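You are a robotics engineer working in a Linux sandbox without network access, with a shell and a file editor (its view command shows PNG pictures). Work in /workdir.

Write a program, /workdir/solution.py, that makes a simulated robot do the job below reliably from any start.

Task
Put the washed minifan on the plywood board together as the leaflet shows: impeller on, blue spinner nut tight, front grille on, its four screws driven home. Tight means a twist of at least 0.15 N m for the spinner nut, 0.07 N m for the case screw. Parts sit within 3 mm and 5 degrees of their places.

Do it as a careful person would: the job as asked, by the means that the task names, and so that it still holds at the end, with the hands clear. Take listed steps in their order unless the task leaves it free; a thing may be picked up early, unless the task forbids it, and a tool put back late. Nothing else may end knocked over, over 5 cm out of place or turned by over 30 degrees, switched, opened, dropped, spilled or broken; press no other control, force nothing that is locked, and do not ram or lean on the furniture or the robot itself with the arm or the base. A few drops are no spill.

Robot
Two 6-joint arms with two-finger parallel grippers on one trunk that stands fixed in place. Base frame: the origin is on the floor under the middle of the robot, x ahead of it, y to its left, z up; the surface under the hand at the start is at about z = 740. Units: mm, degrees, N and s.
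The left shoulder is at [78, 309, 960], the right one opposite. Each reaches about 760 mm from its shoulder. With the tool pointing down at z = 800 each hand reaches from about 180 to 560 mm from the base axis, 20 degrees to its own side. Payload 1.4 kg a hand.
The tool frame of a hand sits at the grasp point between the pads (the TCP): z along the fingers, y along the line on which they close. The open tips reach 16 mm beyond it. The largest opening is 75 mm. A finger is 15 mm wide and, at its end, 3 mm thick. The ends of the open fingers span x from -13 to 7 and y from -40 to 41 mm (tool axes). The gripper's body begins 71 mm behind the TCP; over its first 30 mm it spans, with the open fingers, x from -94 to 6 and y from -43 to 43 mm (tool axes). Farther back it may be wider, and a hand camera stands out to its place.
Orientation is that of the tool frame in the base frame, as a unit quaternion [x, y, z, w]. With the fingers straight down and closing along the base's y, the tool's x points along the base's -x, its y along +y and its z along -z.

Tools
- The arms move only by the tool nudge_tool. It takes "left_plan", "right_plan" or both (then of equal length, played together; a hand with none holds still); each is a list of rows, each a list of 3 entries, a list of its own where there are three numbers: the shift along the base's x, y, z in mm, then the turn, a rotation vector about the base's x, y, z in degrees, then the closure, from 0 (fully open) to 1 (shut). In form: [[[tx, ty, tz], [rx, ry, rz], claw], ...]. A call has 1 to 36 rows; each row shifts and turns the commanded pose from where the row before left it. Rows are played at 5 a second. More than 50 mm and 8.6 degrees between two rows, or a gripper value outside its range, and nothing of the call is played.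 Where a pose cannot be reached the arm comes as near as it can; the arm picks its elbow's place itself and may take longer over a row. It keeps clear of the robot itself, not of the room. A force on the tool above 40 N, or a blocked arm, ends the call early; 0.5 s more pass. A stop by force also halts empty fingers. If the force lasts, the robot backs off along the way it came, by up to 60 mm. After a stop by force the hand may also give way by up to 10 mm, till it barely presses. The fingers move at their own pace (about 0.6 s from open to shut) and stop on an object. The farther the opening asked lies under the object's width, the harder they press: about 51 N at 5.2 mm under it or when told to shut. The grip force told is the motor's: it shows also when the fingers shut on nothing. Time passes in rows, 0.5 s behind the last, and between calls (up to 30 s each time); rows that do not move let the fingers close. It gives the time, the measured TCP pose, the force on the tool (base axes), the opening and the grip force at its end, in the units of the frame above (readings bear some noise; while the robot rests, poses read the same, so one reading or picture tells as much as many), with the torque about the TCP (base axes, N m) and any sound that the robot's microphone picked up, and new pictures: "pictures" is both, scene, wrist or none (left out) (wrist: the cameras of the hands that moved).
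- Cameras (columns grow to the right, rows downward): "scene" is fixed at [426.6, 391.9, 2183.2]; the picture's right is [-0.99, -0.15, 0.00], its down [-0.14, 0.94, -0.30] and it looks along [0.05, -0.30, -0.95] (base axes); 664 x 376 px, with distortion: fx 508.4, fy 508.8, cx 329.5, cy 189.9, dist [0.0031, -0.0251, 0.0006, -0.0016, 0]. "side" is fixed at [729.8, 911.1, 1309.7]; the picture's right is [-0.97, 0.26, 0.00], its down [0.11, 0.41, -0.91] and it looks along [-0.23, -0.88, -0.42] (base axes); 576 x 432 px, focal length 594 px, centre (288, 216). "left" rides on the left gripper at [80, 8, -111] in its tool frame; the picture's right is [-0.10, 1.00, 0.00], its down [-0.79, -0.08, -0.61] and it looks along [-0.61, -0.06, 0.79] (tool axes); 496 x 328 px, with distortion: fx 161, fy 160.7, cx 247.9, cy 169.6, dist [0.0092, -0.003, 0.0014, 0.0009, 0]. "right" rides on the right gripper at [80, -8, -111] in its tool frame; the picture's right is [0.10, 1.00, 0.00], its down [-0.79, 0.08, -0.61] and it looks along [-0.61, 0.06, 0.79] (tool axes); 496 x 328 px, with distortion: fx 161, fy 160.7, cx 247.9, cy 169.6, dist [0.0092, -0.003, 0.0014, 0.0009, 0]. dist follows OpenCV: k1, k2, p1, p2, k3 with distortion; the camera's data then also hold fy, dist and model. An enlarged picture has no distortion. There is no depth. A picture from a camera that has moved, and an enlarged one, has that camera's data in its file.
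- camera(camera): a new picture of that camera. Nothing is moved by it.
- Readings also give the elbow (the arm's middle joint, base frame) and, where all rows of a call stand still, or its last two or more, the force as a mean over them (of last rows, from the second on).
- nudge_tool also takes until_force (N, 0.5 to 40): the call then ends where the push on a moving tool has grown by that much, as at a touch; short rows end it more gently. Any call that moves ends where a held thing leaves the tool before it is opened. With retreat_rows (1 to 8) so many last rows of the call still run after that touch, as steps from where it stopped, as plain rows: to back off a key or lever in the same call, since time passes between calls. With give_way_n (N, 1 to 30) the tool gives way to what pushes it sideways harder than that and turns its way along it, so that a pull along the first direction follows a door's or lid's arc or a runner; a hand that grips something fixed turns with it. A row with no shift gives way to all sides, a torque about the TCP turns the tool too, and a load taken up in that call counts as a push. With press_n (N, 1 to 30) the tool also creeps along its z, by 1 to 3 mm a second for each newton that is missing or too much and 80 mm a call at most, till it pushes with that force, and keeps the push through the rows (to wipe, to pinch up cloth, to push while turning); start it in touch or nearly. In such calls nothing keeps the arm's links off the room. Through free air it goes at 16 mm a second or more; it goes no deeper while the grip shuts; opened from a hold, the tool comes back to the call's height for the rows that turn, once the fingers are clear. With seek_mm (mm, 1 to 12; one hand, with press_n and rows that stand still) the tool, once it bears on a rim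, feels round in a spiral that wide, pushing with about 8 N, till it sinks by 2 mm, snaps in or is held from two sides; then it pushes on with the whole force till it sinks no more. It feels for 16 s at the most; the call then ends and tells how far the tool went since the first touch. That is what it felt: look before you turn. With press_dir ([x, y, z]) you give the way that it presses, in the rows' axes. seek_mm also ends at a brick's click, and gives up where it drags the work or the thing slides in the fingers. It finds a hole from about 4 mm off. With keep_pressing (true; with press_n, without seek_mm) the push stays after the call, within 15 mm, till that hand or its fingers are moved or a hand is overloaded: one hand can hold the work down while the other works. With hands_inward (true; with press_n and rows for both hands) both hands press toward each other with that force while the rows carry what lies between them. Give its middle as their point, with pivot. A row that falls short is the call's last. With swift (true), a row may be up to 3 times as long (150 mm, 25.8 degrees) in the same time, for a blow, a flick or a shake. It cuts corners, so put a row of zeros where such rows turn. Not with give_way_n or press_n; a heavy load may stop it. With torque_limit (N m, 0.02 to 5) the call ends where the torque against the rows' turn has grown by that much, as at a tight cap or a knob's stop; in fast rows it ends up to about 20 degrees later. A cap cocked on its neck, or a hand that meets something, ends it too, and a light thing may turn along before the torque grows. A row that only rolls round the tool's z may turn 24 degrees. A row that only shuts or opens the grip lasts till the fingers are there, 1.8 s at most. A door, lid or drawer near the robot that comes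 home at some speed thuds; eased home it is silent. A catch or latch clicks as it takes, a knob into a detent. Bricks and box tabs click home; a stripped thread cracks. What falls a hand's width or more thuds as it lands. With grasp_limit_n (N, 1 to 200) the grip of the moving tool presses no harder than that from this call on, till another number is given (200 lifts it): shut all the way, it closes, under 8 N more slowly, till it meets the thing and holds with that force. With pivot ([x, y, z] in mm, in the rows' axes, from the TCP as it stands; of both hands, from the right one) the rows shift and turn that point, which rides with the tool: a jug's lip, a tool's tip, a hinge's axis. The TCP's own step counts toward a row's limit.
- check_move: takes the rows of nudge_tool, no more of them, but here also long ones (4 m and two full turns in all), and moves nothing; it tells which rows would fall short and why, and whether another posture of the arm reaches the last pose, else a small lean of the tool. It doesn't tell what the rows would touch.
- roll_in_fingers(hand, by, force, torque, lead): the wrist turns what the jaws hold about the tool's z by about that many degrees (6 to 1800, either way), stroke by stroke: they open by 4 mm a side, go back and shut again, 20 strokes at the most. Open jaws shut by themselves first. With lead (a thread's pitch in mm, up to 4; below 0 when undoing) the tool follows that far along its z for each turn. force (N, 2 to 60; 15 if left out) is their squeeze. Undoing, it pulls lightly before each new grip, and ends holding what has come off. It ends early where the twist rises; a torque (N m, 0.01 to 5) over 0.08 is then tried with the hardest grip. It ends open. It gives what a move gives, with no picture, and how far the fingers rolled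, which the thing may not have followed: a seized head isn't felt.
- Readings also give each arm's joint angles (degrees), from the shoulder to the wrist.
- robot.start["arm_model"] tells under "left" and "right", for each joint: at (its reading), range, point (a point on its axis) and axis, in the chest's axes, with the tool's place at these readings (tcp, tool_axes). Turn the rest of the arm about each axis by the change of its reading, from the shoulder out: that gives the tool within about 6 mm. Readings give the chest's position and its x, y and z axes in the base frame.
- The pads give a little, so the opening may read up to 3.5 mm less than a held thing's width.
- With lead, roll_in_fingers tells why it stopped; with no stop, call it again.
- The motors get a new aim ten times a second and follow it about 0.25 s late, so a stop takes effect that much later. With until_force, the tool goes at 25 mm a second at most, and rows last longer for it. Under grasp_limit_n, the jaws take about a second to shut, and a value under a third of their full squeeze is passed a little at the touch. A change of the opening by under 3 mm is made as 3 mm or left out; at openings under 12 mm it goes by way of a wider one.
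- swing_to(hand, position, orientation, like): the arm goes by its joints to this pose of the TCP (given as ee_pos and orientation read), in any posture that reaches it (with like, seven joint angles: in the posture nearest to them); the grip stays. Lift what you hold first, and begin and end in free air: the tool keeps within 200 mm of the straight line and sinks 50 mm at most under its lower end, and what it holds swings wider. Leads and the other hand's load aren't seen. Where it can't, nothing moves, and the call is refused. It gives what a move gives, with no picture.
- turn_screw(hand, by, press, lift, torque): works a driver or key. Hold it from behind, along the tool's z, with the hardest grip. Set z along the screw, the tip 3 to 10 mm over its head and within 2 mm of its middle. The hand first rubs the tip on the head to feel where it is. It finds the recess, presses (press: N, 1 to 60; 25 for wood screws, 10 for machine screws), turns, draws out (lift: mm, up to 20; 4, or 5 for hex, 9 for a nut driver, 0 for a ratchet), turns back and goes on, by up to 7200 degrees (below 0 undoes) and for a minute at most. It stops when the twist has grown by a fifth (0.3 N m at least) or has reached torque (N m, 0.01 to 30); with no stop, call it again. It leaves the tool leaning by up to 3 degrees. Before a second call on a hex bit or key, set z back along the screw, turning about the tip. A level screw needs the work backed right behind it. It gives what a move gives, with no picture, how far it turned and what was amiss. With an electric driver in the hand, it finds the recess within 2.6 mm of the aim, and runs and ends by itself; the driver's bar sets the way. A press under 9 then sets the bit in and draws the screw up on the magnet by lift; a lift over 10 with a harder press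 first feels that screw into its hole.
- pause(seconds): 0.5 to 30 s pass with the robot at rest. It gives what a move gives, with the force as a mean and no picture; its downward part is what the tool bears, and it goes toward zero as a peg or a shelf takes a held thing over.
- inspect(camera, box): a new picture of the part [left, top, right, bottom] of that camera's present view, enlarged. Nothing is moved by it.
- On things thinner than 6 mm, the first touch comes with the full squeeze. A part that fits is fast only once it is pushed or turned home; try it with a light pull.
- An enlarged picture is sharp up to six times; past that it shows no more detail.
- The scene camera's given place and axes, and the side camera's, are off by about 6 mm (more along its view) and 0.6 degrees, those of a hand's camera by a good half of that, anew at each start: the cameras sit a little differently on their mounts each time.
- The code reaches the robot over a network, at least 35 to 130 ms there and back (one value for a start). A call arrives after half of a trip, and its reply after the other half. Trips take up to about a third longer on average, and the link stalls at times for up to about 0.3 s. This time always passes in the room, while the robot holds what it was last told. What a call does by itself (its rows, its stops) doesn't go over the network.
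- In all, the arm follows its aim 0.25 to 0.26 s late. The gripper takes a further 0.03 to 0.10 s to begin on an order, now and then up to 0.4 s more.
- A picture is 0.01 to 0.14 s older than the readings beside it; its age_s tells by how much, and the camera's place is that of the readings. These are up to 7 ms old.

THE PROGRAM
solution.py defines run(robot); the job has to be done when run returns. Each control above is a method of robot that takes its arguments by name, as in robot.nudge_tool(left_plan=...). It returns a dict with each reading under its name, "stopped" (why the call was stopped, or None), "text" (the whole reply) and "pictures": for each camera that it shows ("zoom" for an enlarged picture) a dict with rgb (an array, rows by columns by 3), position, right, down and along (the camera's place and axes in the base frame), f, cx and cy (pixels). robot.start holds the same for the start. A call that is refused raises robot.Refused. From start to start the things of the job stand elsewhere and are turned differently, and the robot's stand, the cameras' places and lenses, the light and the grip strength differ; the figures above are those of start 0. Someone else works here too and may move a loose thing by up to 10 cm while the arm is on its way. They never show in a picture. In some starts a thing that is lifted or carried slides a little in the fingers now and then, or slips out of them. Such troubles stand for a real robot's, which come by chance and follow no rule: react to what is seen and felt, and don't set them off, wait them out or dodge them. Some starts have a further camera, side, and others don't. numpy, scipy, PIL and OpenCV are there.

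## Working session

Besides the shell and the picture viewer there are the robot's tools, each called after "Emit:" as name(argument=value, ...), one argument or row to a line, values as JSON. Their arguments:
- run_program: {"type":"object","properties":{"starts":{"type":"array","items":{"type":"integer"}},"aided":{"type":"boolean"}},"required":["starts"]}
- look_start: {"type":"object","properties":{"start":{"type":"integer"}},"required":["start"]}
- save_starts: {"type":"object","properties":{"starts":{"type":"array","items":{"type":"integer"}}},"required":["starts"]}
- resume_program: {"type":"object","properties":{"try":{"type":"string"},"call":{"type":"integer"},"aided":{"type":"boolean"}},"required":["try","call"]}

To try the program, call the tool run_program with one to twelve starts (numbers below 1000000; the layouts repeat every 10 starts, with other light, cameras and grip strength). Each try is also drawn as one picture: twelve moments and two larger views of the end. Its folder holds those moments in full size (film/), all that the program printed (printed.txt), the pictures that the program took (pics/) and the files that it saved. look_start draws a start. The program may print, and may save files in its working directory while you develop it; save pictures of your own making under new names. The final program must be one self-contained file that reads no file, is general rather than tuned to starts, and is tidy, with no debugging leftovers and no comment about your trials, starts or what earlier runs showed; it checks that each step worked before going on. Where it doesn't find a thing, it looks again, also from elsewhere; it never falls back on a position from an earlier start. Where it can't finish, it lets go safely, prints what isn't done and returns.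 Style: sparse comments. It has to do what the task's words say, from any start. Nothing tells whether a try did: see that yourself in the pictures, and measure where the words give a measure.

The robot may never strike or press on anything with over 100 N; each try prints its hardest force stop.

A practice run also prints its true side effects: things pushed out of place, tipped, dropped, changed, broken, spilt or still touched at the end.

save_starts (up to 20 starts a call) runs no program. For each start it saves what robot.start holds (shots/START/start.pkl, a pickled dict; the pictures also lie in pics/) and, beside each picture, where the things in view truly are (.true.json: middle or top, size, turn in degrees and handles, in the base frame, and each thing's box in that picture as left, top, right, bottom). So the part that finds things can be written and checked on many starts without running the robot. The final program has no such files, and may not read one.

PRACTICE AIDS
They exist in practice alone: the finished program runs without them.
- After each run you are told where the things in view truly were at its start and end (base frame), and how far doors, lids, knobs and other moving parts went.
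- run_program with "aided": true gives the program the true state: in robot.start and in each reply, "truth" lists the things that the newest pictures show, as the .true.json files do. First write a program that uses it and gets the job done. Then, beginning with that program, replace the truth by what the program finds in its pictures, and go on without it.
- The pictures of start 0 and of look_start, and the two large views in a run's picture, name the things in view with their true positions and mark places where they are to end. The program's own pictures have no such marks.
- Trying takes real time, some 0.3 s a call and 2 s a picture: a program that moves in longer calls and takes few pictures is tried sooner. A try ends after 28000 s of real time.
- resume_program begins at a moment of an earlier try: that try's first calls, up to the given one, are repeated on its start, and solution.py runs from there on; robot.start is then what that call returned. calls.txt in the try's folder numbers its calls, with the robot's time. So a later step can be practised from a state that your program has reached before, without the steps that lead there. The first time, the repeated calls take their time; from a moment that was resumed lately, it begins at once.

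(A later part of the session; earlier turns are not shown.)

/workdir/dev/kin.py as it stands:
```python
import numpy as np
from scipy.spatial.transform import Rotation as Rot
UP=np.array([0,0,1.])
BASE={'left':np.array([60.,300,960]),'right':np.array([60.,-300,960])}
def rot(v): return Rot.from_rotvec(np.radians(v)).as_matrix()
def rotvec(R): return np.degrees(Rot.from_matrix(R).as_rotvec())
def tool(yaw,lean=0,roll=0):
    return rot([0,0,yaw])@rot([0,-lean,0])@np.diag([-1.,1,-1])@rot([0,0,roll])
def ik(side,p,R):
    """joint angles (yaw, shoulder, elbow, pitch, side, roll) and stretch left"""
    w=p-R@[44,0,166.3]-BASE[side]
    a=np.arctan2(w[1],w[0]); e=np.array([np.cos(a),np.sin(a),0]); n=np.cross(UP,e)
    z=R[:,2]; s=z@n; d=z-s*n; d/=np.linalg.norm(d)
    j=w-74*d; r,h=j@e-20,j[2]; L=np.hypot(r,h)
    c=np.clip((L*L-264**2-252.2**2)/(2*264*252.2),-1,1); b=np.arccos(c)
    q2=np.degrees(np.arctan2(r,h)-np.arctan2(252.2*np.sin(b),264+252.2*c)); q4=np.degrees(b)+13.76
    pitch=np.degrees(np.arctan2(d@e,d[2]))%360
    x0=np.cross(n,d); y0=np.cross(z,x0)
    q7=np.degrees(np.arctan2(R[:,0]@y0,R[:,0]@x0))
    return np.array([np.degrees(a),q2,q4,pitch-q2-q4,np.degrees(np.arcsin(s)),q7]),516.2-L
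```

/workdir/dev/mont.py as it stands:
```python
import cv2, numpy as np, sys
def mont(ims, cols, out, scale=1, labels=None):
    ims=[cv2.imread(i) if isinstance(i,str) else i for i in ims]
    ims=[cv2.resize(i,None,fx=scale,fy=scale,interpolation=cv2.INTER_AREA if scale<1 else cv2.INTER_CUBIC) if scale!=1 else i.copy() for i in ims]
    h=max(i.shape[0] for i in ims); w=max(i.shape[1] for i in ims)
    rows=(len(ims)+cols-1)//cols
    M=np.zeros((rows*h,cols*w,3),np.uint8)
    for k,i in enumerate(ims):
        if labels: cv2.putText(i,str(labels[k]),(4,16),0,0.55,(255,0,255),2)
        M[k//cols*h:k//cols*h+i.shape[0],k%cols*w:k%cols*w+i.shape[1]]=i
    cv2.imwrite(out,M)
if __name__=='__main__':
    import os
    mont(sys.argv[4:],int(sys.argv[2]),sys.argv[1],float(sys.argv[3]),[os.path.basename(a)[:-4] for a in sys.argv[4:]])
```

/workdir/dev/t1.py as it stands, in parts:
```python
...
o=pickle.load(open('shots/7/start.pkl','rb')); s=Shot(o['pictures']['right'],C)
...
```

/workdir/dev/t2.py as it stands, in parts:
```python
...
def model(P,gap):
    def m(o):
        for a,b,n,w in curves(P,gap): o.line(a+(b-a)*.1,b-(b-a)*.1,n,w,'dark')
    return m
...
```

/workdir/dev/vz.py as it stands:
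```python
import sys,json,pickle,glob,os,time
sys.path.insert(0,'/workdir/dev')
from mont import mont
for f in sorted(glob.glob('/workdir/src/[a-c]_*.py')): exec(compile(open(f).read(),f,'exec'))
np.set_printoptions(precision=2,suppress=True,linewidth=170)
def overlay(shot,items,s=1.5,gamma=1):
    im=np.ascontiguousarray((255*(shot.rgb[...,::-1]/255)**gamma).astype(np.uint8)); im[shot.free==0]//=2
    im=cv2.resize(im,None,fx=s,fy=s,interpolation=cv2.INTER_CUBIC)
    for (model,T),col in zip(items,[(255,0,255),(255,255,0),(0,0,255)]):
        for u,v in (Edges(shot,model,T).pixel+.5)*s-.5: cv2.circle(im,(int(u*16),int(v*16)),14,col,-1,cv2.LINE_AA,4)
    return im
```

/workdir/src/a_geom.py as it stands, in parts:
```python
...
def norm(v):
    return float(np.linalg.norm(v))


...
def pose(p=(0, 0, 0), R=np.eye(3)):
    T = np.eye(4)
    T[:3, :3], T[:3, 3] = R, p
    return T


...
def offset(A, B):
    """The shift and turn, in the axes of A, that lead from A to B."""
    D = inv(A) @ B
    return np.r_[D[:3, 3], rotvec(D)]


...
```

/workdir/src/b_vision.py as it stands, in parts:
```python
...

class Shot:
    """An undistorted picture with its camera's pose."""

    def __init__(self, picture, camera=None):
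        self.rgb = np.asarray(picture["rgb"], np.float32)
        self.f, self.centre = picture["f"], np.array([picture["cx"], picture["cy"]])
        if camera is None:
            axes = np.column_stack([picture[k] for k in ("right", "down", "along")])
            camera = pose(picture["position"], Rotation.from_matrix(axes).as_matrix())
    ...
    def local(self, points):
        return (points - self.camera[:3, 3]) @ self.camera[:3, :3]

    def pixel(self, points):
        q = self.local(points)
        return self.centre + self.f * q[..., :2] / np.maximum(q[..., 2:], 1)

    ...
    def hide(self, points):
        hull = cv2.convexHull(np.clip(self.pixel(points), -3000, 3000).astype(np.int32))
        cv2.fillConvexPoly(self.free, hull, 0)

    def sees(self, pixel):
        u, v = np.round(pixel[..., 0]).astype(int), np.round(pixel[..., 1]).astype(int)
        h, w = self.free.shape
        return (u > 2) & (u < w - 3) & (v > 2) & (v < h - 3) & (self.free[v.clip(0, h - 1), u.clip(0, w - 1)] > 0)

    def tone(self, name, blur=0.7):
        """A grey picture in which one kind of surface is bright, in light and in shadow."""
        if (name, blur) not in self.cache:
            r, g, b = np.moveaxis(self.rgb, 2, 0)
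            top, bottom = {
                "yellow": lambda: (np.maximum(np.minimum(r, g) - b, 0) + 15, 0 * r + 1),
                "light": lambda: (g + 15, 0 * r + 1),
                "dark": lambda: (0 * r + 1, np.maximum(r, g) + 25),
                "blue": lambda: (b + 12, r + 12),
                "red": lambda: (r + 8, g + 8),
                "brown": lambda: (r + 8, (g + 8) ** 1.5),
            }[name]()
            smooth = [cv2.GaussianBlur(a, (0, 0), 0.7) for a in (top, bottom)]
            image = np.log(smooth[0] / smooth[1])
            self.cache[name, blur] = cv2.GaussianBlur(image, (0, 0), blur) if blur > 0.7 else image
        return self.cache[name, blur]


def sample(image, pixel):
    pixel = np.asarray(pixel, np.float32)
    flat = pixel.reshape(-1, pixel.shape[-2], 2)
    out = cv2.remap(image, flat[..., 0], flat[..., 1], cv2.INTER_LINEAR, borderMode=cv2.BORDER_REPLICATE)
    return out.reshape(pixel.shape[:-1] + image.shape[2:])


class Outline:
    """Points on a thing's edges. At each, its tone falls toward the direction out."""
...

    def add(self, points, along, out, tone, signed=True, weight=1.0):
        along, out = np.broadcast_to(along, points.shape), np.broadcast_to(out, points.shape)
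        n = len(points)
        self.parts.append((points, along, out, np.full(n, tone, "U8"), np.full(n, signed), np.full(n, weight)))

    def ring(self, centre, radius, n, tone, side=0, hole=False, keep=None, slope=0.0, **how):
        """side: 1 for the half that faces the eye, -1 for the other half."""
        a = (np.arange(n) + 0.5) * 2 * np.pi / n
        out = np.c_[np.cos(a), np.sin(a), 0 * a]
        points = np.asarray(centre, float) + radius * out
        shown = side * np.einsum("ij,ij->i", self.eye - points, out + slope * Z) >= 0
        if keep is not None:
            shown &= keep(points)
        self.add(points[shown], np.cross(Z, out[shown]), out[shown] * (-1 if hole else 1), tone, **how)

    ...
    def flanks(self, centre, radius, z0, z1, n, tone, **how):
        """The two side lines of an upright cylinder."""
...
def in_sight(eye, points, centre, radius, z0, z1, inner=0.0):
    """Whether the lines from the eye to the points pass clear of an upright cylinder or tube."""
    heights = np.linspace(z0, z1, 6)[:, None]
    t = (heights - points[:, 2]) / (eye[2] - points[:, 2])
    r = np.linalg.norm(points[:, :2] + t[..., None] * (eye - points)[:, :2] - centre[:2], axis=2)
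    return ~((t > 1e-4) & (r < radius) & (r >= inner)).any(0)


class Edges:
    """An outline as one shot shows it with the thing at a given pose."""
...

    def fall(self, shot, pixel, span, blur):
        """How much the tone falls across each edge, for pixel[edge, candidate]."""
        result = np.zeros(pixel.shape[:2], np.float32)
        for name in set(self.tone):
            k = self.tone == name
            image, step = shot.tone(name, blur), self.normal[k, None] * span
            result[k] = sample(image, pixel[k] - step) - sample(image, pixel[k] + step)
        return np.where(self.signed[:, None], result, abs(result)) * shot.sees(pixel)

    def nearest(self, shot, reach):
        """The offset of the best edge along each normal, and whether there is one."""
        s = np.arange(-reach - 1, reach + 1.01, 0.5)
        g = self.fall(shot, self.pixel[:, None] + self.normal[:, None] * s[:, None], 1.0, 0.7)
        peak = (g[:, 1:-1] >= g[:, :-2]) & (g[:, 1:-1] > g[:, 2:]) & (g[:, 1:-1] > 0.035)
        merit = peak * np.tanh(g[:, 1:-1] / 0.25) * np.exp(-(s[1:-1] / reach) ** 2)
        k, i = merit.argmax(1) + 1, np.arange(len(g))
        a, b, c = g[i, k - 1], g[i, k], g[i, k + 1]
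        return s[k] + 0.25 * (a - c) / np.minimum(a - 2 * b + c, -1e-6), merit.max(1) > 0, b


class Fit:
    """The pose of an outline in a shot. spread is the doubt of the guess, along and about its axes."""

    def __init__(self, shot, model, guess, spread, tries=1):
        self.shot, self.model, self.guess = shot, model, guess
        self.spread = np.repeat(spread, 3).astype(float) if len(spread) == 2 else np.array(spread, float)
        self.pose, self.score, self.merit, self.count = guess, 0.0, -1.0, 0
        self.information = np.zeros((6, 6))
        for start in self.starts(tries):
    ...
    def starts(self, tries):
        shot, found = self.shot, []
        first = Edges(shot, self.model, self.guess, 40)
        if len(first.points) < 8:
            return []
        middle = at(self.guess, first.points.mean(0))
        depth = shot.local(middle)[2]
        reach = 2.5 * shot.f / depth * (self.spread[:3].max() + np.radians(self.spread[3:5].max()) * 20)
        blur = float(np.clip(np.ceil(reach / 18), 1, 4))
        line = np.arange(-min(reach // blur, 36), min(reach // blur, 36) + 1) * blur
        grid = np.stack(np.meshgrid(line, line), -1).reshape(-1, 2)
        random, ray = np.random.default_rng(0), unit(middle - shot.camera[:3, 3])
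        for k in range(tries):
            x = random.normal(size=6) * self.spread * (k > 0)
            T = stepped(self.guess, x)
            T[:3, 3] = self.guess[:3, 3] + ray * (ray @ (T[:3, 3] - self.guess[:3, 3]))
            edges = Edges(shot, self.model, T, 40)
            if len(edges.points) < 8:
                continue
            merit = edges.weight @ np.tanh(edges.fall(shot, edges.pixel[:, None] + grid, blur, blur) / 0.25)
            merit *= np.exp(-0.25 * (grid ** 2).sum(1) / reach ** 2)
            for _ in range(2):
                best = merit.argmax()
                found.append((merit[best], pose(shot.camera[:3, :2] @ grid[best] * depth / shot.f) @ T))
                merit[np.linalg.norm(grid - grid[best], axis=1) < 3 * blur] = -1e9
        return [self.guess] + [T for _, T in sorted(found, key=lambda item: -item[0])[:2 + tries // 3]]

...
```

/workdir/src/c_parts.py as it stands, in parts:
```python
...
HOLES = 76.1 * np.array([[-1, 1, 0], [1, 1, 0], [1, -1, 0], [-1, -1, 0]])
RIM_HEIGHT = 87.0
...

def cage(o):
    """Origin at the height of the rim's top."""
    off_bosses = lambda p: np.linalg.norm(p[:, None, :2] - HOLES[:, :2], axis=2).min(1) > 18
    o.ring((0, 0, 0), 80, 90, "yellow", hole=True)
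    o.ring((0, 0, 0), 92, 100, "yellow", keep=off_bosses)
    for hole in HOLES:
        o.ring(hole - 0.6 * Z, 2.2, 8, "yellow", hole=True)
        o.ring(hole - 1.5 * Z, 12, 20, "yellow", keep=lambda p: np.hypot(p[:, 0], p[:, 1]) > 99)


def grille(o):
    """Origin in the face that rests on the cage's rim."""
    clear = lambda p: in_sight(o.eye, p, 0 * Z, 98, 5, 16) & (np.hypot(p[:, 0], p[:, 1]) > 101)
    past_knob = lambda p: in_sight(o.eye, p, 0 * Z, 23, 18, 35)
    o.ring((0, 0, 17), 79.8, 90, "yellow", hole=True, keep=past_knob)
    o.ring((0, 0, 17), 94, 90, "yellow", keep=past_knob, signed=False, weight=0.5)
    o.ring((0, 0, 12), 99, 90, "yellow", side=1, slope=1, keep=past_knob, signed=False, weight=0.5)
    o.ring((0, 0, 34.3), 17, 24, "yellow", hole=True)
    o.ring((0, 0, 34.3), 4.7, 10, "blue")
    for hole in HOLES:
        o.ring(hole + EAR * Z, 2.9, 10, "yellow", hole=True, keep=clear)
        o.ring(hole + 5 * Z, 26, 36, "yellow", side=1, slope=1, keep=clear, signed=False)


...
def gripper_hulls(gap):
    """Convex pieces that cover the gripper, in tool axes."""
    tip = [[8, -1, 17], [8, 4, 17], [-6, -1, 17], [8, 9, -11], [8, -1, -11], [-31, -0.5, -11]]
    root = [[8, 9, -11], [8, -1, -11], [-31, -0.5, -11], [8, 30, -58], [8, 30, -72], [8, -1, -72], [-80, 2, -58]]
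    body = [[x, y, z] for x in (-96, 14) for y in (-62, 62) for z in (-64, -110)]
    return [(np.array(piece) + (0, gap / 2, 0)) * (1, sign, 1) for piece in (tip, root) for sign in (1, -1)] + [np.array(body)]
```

View /workdir/v/a.png

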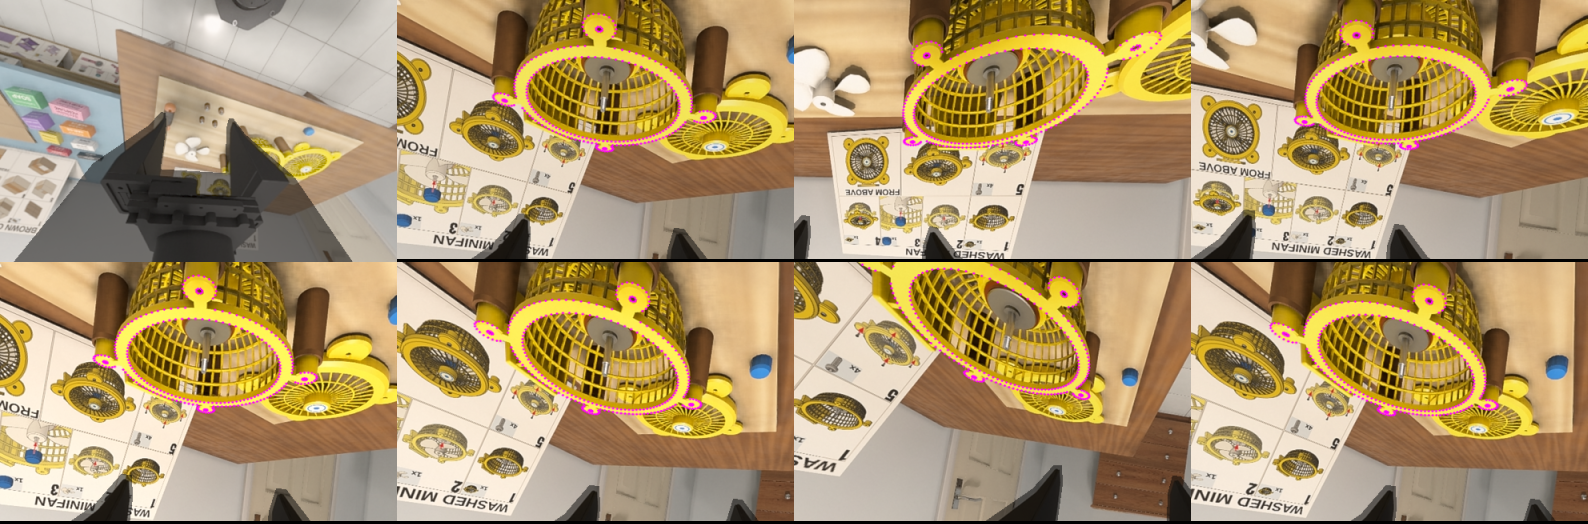

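```bash
cd /workdir; cat >> dev/vz.py <<'EOF'
def marks(shot,model,T,s=3,gamma=1,crop=None,tone=None):
    im=np.ascontiguousarray((255*(shot.rgb[...,::-1]/255)**gamma).astype(np.uint8))
    if tone: im=cv2.cvtColor(cv2.normalize(shot.tone(tone),None,0,255,cv2.NORM_MINMAX).astype(np.uint8),cv2.COLOR_GRAY2BGR)
    im[shot.free==0]//=2
    im=cv2.resize(im,None,fx=s,fy=s,interpolation=cv2.INTER_CUBIC); e=Edges(shot,model,T)
    if len(e.points)<1: return im
    a,f,g=e.nearest(shot,2)
    for (u,v),k,w in zip((e.pixel+.5)*s-.5,f,a): cv2.circle(im,(int(u*16),int(v*16)),20,(0,0,255) if not k else (0,200,0) if abs(w)<.8 else (255,0,255),-1,cv2.LINE_AA,4)
    if crop is not None:
        lo=np.maximum((e.pixel.min(0)-crop)*s,0).astype(int); hi=((e.pixel.max(0)+crop)*s).astype(int); im=im[lo[1]:hi[1],lo[0]:hi[0]]
    return np.ascontiguousarray(im)
EOF
cat > dev/t3.py <<'EOF'
exec(open('/workdir/dev/vz.py').read())
C=pose((79.45,-6.5,-112.7),rot([-30.57,-27.72,81.08]))
ims=[]
for st,k in [(7,0),(13,0),(13,12),(13,18)]:
    G,out=pickle.load(open(f'v/fit{st}.pkl','rb')); d,T=out[k][:2]
    r=f'runs/007_start{st}/'
    F=Fit(Shot(pickle.load(open(r+'tips0.pkl','rb'))['pic'],C),open_fingers,np.eye(4),(3,.3),8); M=inv(F.pose)@C
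    s=Shot(d['pic'],Shot(d['pic']).camera@inv(C)@M)
    for h in gripper_hulls(d['gap']): s.hide(at(pose(d['p'],d['R']),h))
    ims.append(marks(s,cage,T,2.2,crop=15))
mont(ims,2,'v/a.png')
EOF
python3 dev/t3.py
```

```text
(no output)
```

View /workdir/v/a.png

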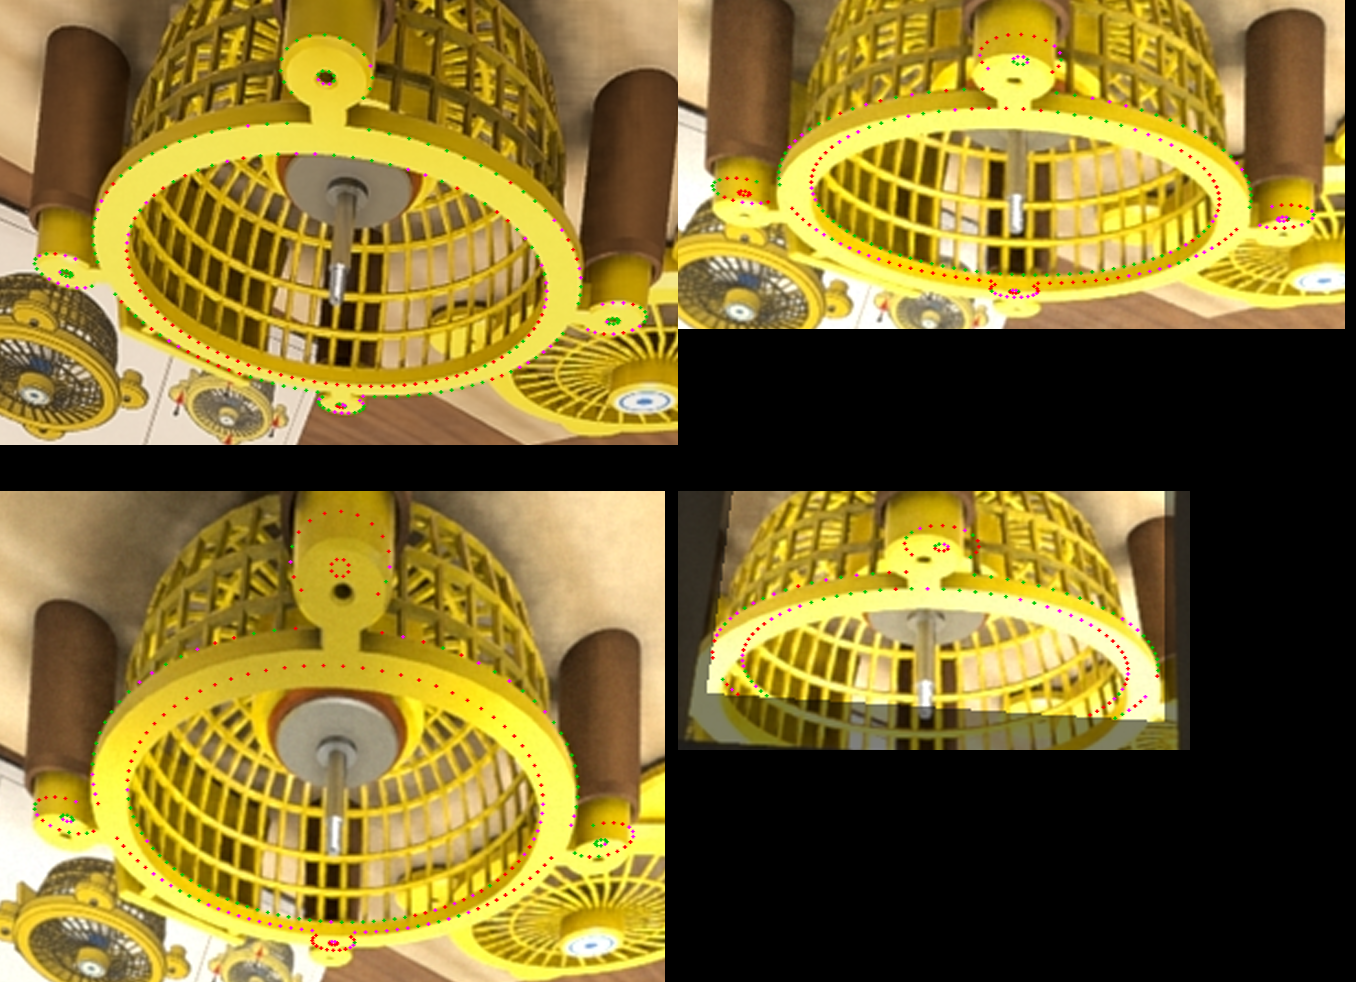

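```bash
cd /workdir; ls runs/006_start2/*.png | head -30 | xargs -n1 basename | tr '\n' ' '; python3 dev/mont.py v/a.png 3 1 runs/006_start2/cage0{0,1,2,3,4,5}.png; cat dev/meas.py
```

```text
cage00.png cage01.png cage02.png cage03.png cage04.png cage05.png cage06.png cage07.png film.png grille1.png grille2.png grille3.png grille4.png imp1.png nut0.png nut1.png screw1.png screw2.png import sys,json,pickle,glob,cv2
sys.path.insert(0,'/workdir/dev')
from kin import *
from mont import mont
from scipy.optimize import least_squares
np.set_printoptions(precision=2,suppress=True,linewidth=170)
def loadz(path):
    j=json.load(open(path[:-4]+'.json')); j={k:(np.array(v) if isinstance(v,list) else v) for k,v in j.items()}
    j['rgb']=cv2.imread(path)[...,::-1]; return j
def proj(pic,P):
    d=np.asarray(P,float)-pic['position']; z=d@pic['along']
    return np.stack([pic['cx']+pic['f']*(d@pic['right'])/z,pic['cy']+pic['f']*(d@pic['down'])/z],-1)
def ray(pic,u,v): return pic['along']+pic['right']*(u-pic['cx'])/pic['f']+pic['down']*(v-pic['cy'])/pic['f']
def profile(pic,c,half,z0,z1,s):
    """picture redrawn on the upright plane through c that faces the camera"""
    d=np.array(c,float)-pic['position']; e=np.cross(d,UP); e/=np.linalg.norm(e)
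    a,z=np.meshgrid(np.arange(-half,half,1/s),np.arange(z1,z0,-1/s))
    uv=proj(pic,np.array([c[0],c[1],0])+a[...,None]*e+z[...,None]*UP).astype(np.float32)
    im=cv2.remap(np.ascontiguousarray(pic['rgb'][...,::-1]),uv[...,0],uv[...,1],cv2.INTER_CUBIC)
    st=5 if s>8 else 10
    for k in range(int(z0)//st*st,int(z1),st):
        y=int((z1-k)*s); cv2.line(im,(0,y),(12,y),(255,0,255)); cv2.putText(im,str(k),(13,y+4),0,.35,(255,0,255)); im[y:y+1,::8]=(255,0,255)
    for k in range(-int(half)//st*st,int(half),st):
        x=int((k+half)*s); im[::8,max(x,0):max(x,0)+1]=(255,0,255)
    print('elev',np.degrees(np.arcsin(-d[2]/np.linalg.norm(d))))
    return im
from scipy.ndimage import map_coordinates, gaussian_filter
def circ(c,r,n,a0=0,a1=360):
    a=np.radians(np.linspace(a0,a1,n,endpoint=False)+(a1-a0)/n/2); o=np.c_[np.cos(a),np.sin(a),0*a]
    return np.array(c)+r*o,o
def place(x,P): return P@rot(x[3:6]).T+x[:3]
def edges(pic,P,O,L,G):
    uv=proj(pic,P); t=proj(pic,P+np.cross(UP,O)*.1)-uv; n=np.c_[t[:,1],-t[:,0]]; n/=np.linalg.norm(n,axis=1)[:,None]
    s=np.arange(-L-1,L+1.01,.5); q=uv[:,None]+n[:,None]*s[:,None]
    v=np.stack([map_coordinates(G[...,k],[q[...,1],q[...,0]],order=1,cval=np.nan) for k in range(3)],-1)
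    g=np.nan_to_num(np.linalg.norm(v[:,2:]-v[:,:-2],axis=2)); s=s[1:-1]
    pk=(g[:,1:-1]>=g[:,:-2])&(g[:,1:-1]>g[:,2:])
    sc=np.where(pk,np.minimum(g[:,1:-1],25)*np.exp(-.5*(s[1:-1]/(L*.6))**2),0); k=sc.argmax(1)+1; i=np.arange(len(k))
    a,b,c=g[i,k-1],g[i,k],g[i,k+1]; d=s[k]+.25*(a-c)/np.minimum(a-2*b+c,-1e-6)
    return uv+n*d[:,None],n,sc.max(1)>5
def bundle(pics,poses,model,par,free,Ls=(6,4,3,2,2,1.5)):
    Gs=[gaussian_filter(p['rgb'].astype(float),(.6,.6,0)) for p in pics]; poses=np.array(poses,float); par=dict(par)
    for it,L in enumerate(Ls):
        fr=free if it else []
        cams=[(p['position']-x[:3])@rot(x[3:]) for p,x in zip(pics,poses)]
        P,O=model(par)[:2]; obs=[]
        for p,x,G,cam in zip(pics,poses,Gs,cams):
            e,n,ok=edges(p,place(x,P),O@rot(x[3:]).T,L,G)
            face=model(par)[2]; ok&=face*np.einsum('ij,ij->i',cam-P,O)>=0
            obs.append((e,n,ok))
        def res(z):
            pr=dict(par); pr.update(zip(fr,z)); P=model(pr)[0]; X=z[len(fr):].reshape(-1,6)
            return np.concatenate([((proj(p,place(x,P))-e)*n).sum(1)[ok] for p,x,(e,n,ok) in zip(pics,X,obs)])
        r=least_squares(res,np.r_[[par[k] for k in fr],poses.ravel()],loss='cauchy',f_scale=L/5,max_nfev=12)
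        par.update(zip(fr,r.x)); poses=r.x[len(fr):].reshape(-1,6)
    print('median res',np.median(abs(r.fun)),{k:round(float(v),2) for k,v in par.items()})
    return poses,par
def draw(pic,x,P,s=2):
    im=cv2.resize(np.ascontiguousarray(pic['rgb'][...,::-1]),None,fx=s,fy=s,interpolation=cv2.INTER_CUBIC)
    for u,v in (proj(pic,place(x,P))+.5)*s-.5: cv2.circle(im,(int(u*16),int(v*16)),14,(255,0,255),-1,cv2.LINE_AA,4)
    return im
def pnp(pic,x0,P,uv):
    return least_squares(lambda x:np.r_[(proj(pic,place(x,np.array(P,float)))-uv).ravel(),(x-x0)*1e-3],x0).x
def join(parts):
    return np.vstack([p[0][0] for p in parts]),np.vstack([p[0][1] for p in parts]),np.concatenate([[p[1]]*len(p[0][0]) for p in parts])
```

View /workdir/v/a.png

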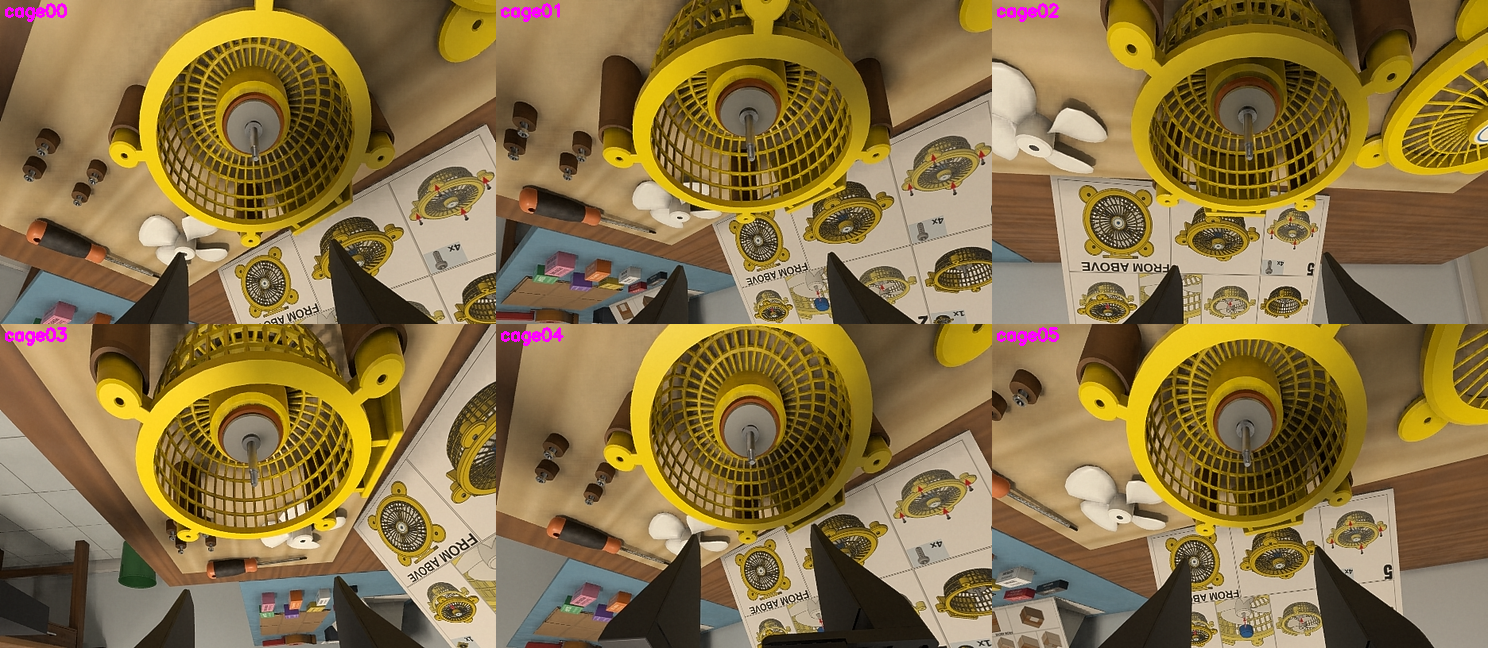

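```bash
cd /workdir; python3 - <<'EOF'
s=open('src/c_parts.py').read()
a=s.index('def cage(o)'); b=s.index('def grille(o)')
s=s[:a]+'''def posts(o):
    """The board's posts and the bosses in them, in the cage's frame."""
    clear = lambda p: in_sight(o.eye, p, 0 * Z, 100, -60, 12)
    for hole in HOLES:
        o.flanks(hole, 16, -30, -80, 8, "dark", keep=clear)
        o.ring(hole - RIM_HEIGHT * Z, 16, 16, "dark", side=1, keep=clear)


def cage(o):
    """Origin at the height of the rim's top."""
    off_bosses = lambda p: np.linalg.norm(p[:, None, :2] - HOLES[:, :2], axis=2).min(1) > 18
    outside = lambda p: (np.hypot(p[:, 0], p[:, 1]) > 99) & in_sight(o.eye, p, 0 * Z, 93, -60, 0)
    o.ring((0, 0, 0), 80, 90, "yellow", side=1, hole=True)
    o.ring((0, 0, 0), 80, 90, "light", side=-1, hole=True)
    o.ring((0, 0, 0), 92, 100, "yellow", side=-1, keep=off_bosses)
    o.ring((0, 0, 0), 92, 100, "light", side=1, keep=off_bosses)
    o.ring((0, 0, -8), 92, 60, "yellow", side=1, keep=off_bosses, weight=0.5)
    o.ring((0, 0, -8), 80, 50, "yellow", side=-1, hole=True, weight=0.5)
    for hole in HOLES:
        o.ring(hole - 0.6 * Z, 2.2, 8, "light", hole=True)
        o.ring(hole - 1.5 * Z, 12, 20, "yellow", side=-1, keep=outside)
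        o.ring(hole - 1.5 * Z, 12, 20, "light", side=1, keep=outside, weight=0.5)
        o.flanks(hole, 12, -4, -14, 3, "yellow", keep=outside)
    posts(o)


'''+s[b:]
open('src/c_parts.py','w').write(s)
s=open('src/b_vision.py').read()
s=s.replace('''    def add(self, points, along, out, tone, signed=True, weight=1.0):
        along, out = np.broadcast_to(along, points.shape), np.broadcast_to(out, points.shape)
        n = len(points)
''','''    def add(self, points, along, out, tone, signed=True, weight=1.0, keep=None):
        shown = slice(None) if keep is None else keep(points)
        points, along, out = (np.broadcast_to(a, points.shape)[shown] for a in (points, along, out))
        n = len(points)
''').replace("hole=False, keep=None, slope","hole=False, slope").replace('''        if keep is not None:
            shown &= keep(points)
''','').replace('"light": lambda: (g + 15, 0 * r + 1)','"light": lambda: (r + g + b + 40, 0 * r + 1)')
open('src/b_vision.py','w').write(s)
EOF
python3 dev/t1.py; python3 dev/t3.py
```

```text
mount 0.9547760976827423 [-1.14  3.07  1.18 -0.25 -0.08  0.3 ]
mount 0.9326957930351555 [-4.74  3.07 -0.1   0.31 -0.22 -0.45]
mount 0.9281125874783269 [ 1.01  0.88 -4.22 -0.01 -0.14 -0.  ]
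mount 0.8149002436625699 [3.17 2.6  0.69 0.08 0.11 0.12]
13 c00 0.56 374 [-3.05 12.02  8.66  2.53 -1.05 -0.68] [0.32 0.33 0.21 0.07 0.07 0.08] 0.8s
13 c01 0.69 368 [-5.46  3.76  8.15  1.68 -0.96  0.26] [0.18 0.27 0.16 0.06 0.07 0.08] 0.7s
13 c02 0.66 379 [-1.33  9.76  8.85  1.97 -0.92 -0.58] [0.24 0.31 0.18 0.07 0.07 0.08] 0.7s
13 c03 0.60 375 [-2.7  12.3   9.08  2.48 -0.92 -0.64] [0.31 0.32 0.2  0.07 0.07 0.08] 0.7s
13 c04 0.61 376 [-4.97 13.64  8.22  3.02 -0.98 -0.41] [0.3  0.27 0.19 0.07 0.07 0.08] 0.7s
13 c05 0.55 363 [-7.49 11.92  5.84  3.49 -1.08  0.16] [0.29 0.21 0.18 0.08 0.07 0.08] 0.7s
13 c06 0.58 377 [-7.27 11.69  8.11  3.1  -0.99 -0.17] [0.3  0.26 0.19 0.07 0.07 0.08] 0.7s
13 c07 0.64 375 [-4.36 10.6   8.84  2.52 -0.96 -0.47] [0.3  0.31 0.2  0.07 0.07 0.08] 0.8s
13 c08 0.61 378 [-3.25  8.01  8.06  1.97 -0.97 -0.41] [0.25 0.31 0.19 0.07 0.07 0.08] 0.8s
13 c09 0.62 368 [-5.48  3.43  7.84  1.67 -0.97  0.26] [0.19 0.27 0.16 0.07 0.07 0.08] 0.8s
13 c10 0.70 327 [-1.92  4.85  8.48  1.65 -1.04 -0.13] [0.13 0.2  0.17 0.08 0.09 0.09] 0.7s
13 c11 0.71 355 [-1.97  8.    8.89  2.14 -0.88 -0.61] [0.14 0.18 0.16 0.07 0.08 0.08] 0.8s
13 c12 0.65 360 [-3.92 11.06  7.96  2.7  -0.77 -0.61] [0.17 0.18 0.18 0.08 0.08 0.08] 0.7s
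13 c13 0.67 348 [-6.37 11.94  6.66  3.22 -0.78 -0.39] [0.2  0.16 0.19 0.08 0.08 0.08] 0.7s
13 c14 0.69 259 [-8.94 11.35  5.13  3.69 -0.58  0.13] [0.31 0.14 0.24 0.12 0.12 0.11] 1.0s
13 c15 0.68 360 [-5.29  9.87  8.01  2.73 -0.83 -0.63] [0.18 0.18 0.18 0.08 0.08 0.08] 0.8s
13 c16 0.74 327 [-4.55  2.79  8.26  1.75 -1.04  0.14] [0.12 0.18 0.16 0.08 0.09 0.08] 0.7s
13 c17 0.67 195 [-11.76  -1.79   4.4    2.24  -0.79   1.71] [0.29 0.3  0.27 0.1  0.13 0.11] 0.7s
13 c18 0.50 162 [-14.77   3.39   1.37   1.98  -0.68   2.  ] [0.88 0.65 0.84 0.32 0.22 0.24] 0.7s
13 c19 0.64 202 [-14.25  -0.16   6.07   2.48  -0.65   1.89] [0.44 0.45 0.39 0.14 0.11 0.16] 0.7s
13 c20 0.40 183 [-13.07   4.35 -10.8   -0.85  -4.4    1.11] [1.05 0.93 0.57 0.27 0.24 0.21] 0.7s
13 c21 0.64 198 [-12.38  -2.56   3.95   2.3   -0.78   1.81] [0.28 0.29 0.27 0.11 0.13 0.1 ] 0.7s
16
```

View /workdir/v/a.png

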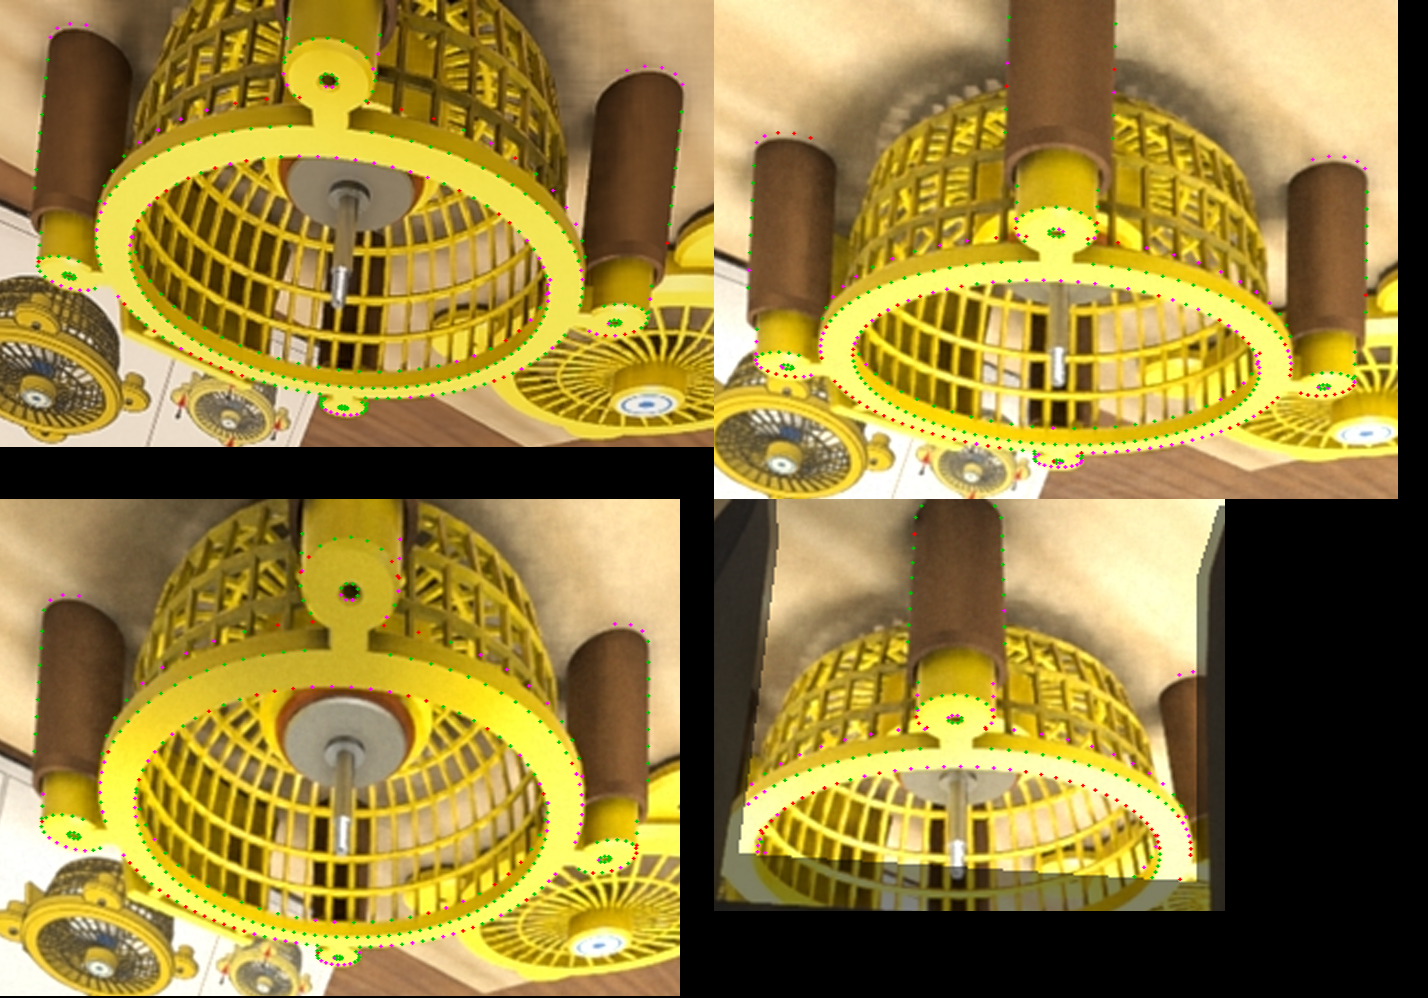

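```bash
cd /workdir; python3 - <<'EOF'
s=open('src/b_vision.py').read()
a=s.index('    def tone(self'); b=s.index('def sample(')
s=s[:a]+'''    def tone(self, name, blur=0.7):
        """A grey picture in which one kind of surface stands out."""
        if (name, blur) not in self.cache:
            self.cache[name, blur] = cv2.GaussianBlur(TONES[name](*np.moveaxis(self.rgb, 2, 0)), (0, 0), blur)
        return self.cache[name, blur]


'''+s[b:]
s=s.replace('''class Shot:''','''TONES = {
    "light": lambda r, g, b: r + g + b + 40,
    "dark": lambda r, g, b: -(r + g + b + 40),
    "yellow": lambda r, g, b: np.maximum(np.minimum(r, g) - b, 0) + 15,
    "blue": lambda r, g, b: np.maximum(b - r + 20, 0) + 25,
    "orange": lambda r, g, b: np.maximum(r - 1.2 * g, 0) + 15,
    "white": lambda r, g, b: np.maximum(2 * b - r, 0) + 25,
}


class Shot:''')
a=s.index('    def fall(self'); b=s.index('class Fit:')
s=s[:a]+'''    def fall(self, shot, pixel, span, blur):
        """How much the tone falls across each edge at pixel[edge, candidate]: as it is, and as a share of it."""
        inside, outside = np.ones((2,) + pixel.shape[:2], np.float32)
        for name in set(self.tone):
            k = self.tone == name
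            image, step = shot.tone(name, blur), self.normal[k, None] * span
            inside[k], outside[k] = sample(image, pixel[k] - step), sample(image, pixel[k] + step)
        fall = np.where(self.signed[:, None], inside - outside, abs(inside - outside)) * shot.sees(pixel)
        return fall, 2 * fall / abs(inside + outside)

    def nearest(self, shot, reach):
        """The offset of the best edge along each normal, whether there is one, and its contrast."""
        s = np.arange(-reach - 1, reach + 1.01, 0.5)
        g, contrast = self.fall(shot, self.pixel[:, None] + self.normal[:, None] * s[:, None], 1.0, 0.7)
        peak = (g[:, 1:-1] >= g[:, :-2]) & (g[:, 1:-1] > g[:, 2:]) & (contrast[:, 1:-1] > 0.03)
        merit = peak * np.tanh(contrast[:, 1:-1] / 0.25) * np.exp(-(s[1:-1] / reach) ** 2)
        k, i = merit.argmax(1) + 1, np.arange(len(g))
        a, b, c = g[i, k - 1], g[i, k], g[i, k + 1]
        return s[k] + 0.25 * (a - c) / np.minimum(a - 2 * b + c, -1e-6), merit.max(1) > 0, contrast[i, k]


'''+s[b:]
s=s.replace("grid, blur, blur) / 0.25)","grid, blur, blur)[1] / 0.25)")
open('src/b_vision.py','w').write(s)
EOF
cat >> dev/vz.py <<'EOF'
def diagnose(items,model,reach=2.5):
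    """items: (shot,T). per call site in the model: share found, median offset px and mm"""
    import inspect, collections
    acc=collections.defaultdict(list)
    for shot,T in items:
        o=Outline(at(inv(T),shot.camera[:3,3])); sites=[]; add=o.add
        def spy(*a,**k):
            f=sys._getframe(1)
            while 'b_vision' in f.f_code.co_filename: f=f.f_back
            sites.append((f.f_code.co_filename,f.f_lineno)); add(*a,**k)
        o.add=spy; model(o)
        for site,part in zip(sites,o.parts):
            if len(part[0])==0: continue
            e=Edges(shot,lambda q:q.parts.append(part),T)
            if len(e.points)==0: continue
            a,f,g=e.nearest(shot,reach); d=shot.local(at(T,e.points))[:,2]/shot.f
            acc[site]+=list(zip(a,f,g,a*d))
    import linecache
    for site,v in sorted(acc.items()):
        v=np.array(v); k=v[:,1]>0
        if k.any(): print('%4d found %.2f px %5.2f mm %5.2f mad %.2f con %.2f |'%(len(v),k.mean(),np.median(v[k,0]),np.median(v[k,3]),np.median(abs(v[k,0]-np.median(v[k,0]))),np.median(v[k,2])),linecache.getline(*site).strip()[:80])
EOF
cat > dev/t1.py <<'EOF'
exec(open('/workdir/dev/vz.py').read())
C=pose((79.45,-6.5,-112.7),rot([-30.57,-27.72,81.08]))
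items=[];fi=[]
for st in [7,0,4,13]:
    r=f'runs/007_start{st}/'; c,yaw=pickle.load(open(r+'truth.pk','rb')); G=pose(c,rot(Z*yaw)); out=[]
    s=Shot(pickle.load(open(r+'tips0.pkl','rb'))['pic'],C)
    F=Fit(s,open_fingers,np.eye(4),(3,.3),8); M=inv(F.pose)@C; print('mount',F.score,offset(np.eye(4),F.pose)); fi.append((s,F.pose))
    for f in sorted(glob.glob(r+'c??.pkl')):
        d=pickle.load(open(f,'rb')); T=pose(d['p'],d['R']); s=Shot(d['pic'],Shot(d['pic']).camera@inv(C)@M); t=time.time()
        for h in gripper_hulls(d['gap']): s.hide(at(T,h))
        F=Fit(s,cage,G,(12,3),24)
        out.append((d,F.pose,F.score,F.information,F.count,s.camera@inv(M)))
        if F.score>.55: items.append((s,F.pose))
    print([round(o[2],2) for o in out])
    pickle.dump((G,out),open(f'v/fit{st}.pkl','wb'))
diagnose(items,cage); diagnose(fi,open_fingers)
EOF
python3 dev/t1.py | sed 's/np.float64//g'
```

```text
mount 0.9571203626899669 [-1.11  3.06  1.42 -0.27 -0.05  0.27]
[(0.78), (0.8), (0.79), (0.78), (0.81), (0.81), (0.82), (0.78), (0.8), (0.79), (0.93), (0.91), (0.83), (0.8), (0.83), (0.84), (0.93), (0.76), (0.79), (0.78), (0.79), (0.78)]
mount 0.920504672820773 [-4.73  3.06  0.15  0.29 -0.17 -0.48]
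[(0.83), (0.82), (0.82), (0.83), (0.82), (0.85), (0.83), (0.85), (0.82), (0.83), (0.85), (0.83), (0.86), (0.85), (0.84), (0.86), (0.85), (0.79), (0.78), (0.8), (0.77), (0.79)]
mount 0.9218308287305065 [ 1.06  0.86 -3.98 -0.04 -0.07 -0.04]
[(0.26), (0.28), (0.28), (0.24), (0.24), (0.84), (0.28), (0.25), (0.28), (0.27), (0.84), (0.56), (0.41), (0.87), (0.85), (0.4), (0.83), (0.79), (0.83), (0.82), (0.83), (0.8)]
mount 0.7974541384494594 [3.17 2.61 0.93 0.17 0.19 0.13]
[(0.63), (0.76), (0.74), (0.66), (0.68), (0.61), (0.64), (0.7), (0.68), (0.69), (0.78), (0.78), (0.73), (0.76), (0.77), (0.76), (0.81), (0.73), (0.53), (0.71), (0.41), (0.71)]
1054 found 0.97 px  0.01 mm  0.01 mad 0.13 con 0.52 | o.flanks(hole, 16, -30, -80, 8, "dark", keep=clear)
 347 found 1.00 px -1.37 mm -1.22 mad 0.60 con 0.62 | o.ring(hole - RIM_HEIGHT * Z, 16, 16, "dark", side=1, keep=clear)
1980 found 0.87 px  0.35 mm  0.25 mad 0.32 con 0.37 | o.ring((0, 0, 0), 80, 90, "yellow", side=1, hole=True)
3660 found 1.00 px  0.15 mm  0.15 mad 0.09 con 0.33 | o.ring((0, 0, 0), 80, 90, "light", side=-1, hole=True)
3571 found 0.85 px  0.15 mm  0.15 mad 0.22 con 0.38 | o.ring((0, 0, 0), 92, 100, "yellow", side=-1, keep=off_bosses)
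1845 found 0.98 px  0.18 mm  0.13 mad 0.13 con 0.34 | o.ring((0, 0, 0), 92, 100, "light", side=1, keep=off_bosses)
1130 found 0.84 px -1.28 mm -0.93 mad 0.80 con 0.34 | o.ring((0, 0, -8), 92, 60, "yellow", side=1, keep=off_bosses, weight=0.5)
2018 found 0.92 px -0.05 mm -0.05 mad 0.31 con 0.39 | o.ring((0, 0, -8), 80, 50, "yellow", side=-1, hole=True, weight=0.5)
1969 found 0.99 px -0.12 mm -0.11 mad 0.24 con 0.35 | o.ring(hole - 0.6 * Z, 2.2, 8, "light", hole=True)
2083 found 0.89 px  0.24 mm  0.22 mad 0.41 con 0.52 | o.ring(hole - 1.5 * Z, 12, 20, "yellow", side=-1, keep=outside)
1590 found 0.94 px  0.04 mm  0.03 mad 0.16 con 0.30 | o.ring(hole - 1.5 * Z, 12, 20, "light", side=1, keep=outside, weight=0.5)
 836 found 0.94 px -0.32 mm -0.28 mad 0.28 con 0.45 | o.flanks(hole, 12, -4, -14, 3, "yellow", keep=outside)
 391 found 0.97 px -0.01 mm -0.00 mad 0.12 con 0.71 | o.line(place(a + 0.1 * (b - a)), place(b + 0.1 * (a - b)), 8, out, "dark")
  48 found 0.92 px  0.08 mm  0.02 mad 0.09 con 0.66 | o.line(place((3, -0.1, 15)), place((-3.7, -0.1, 15)), 6, -sign * Y, "dark")
  32 found 1.00 px -0.01 mm -0.00 mad 0.32 con 0.73 | o.line(place((6, 1.1, 15.5)), place((6, 1.9, 15.5)), 4, Z, "dark")
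```

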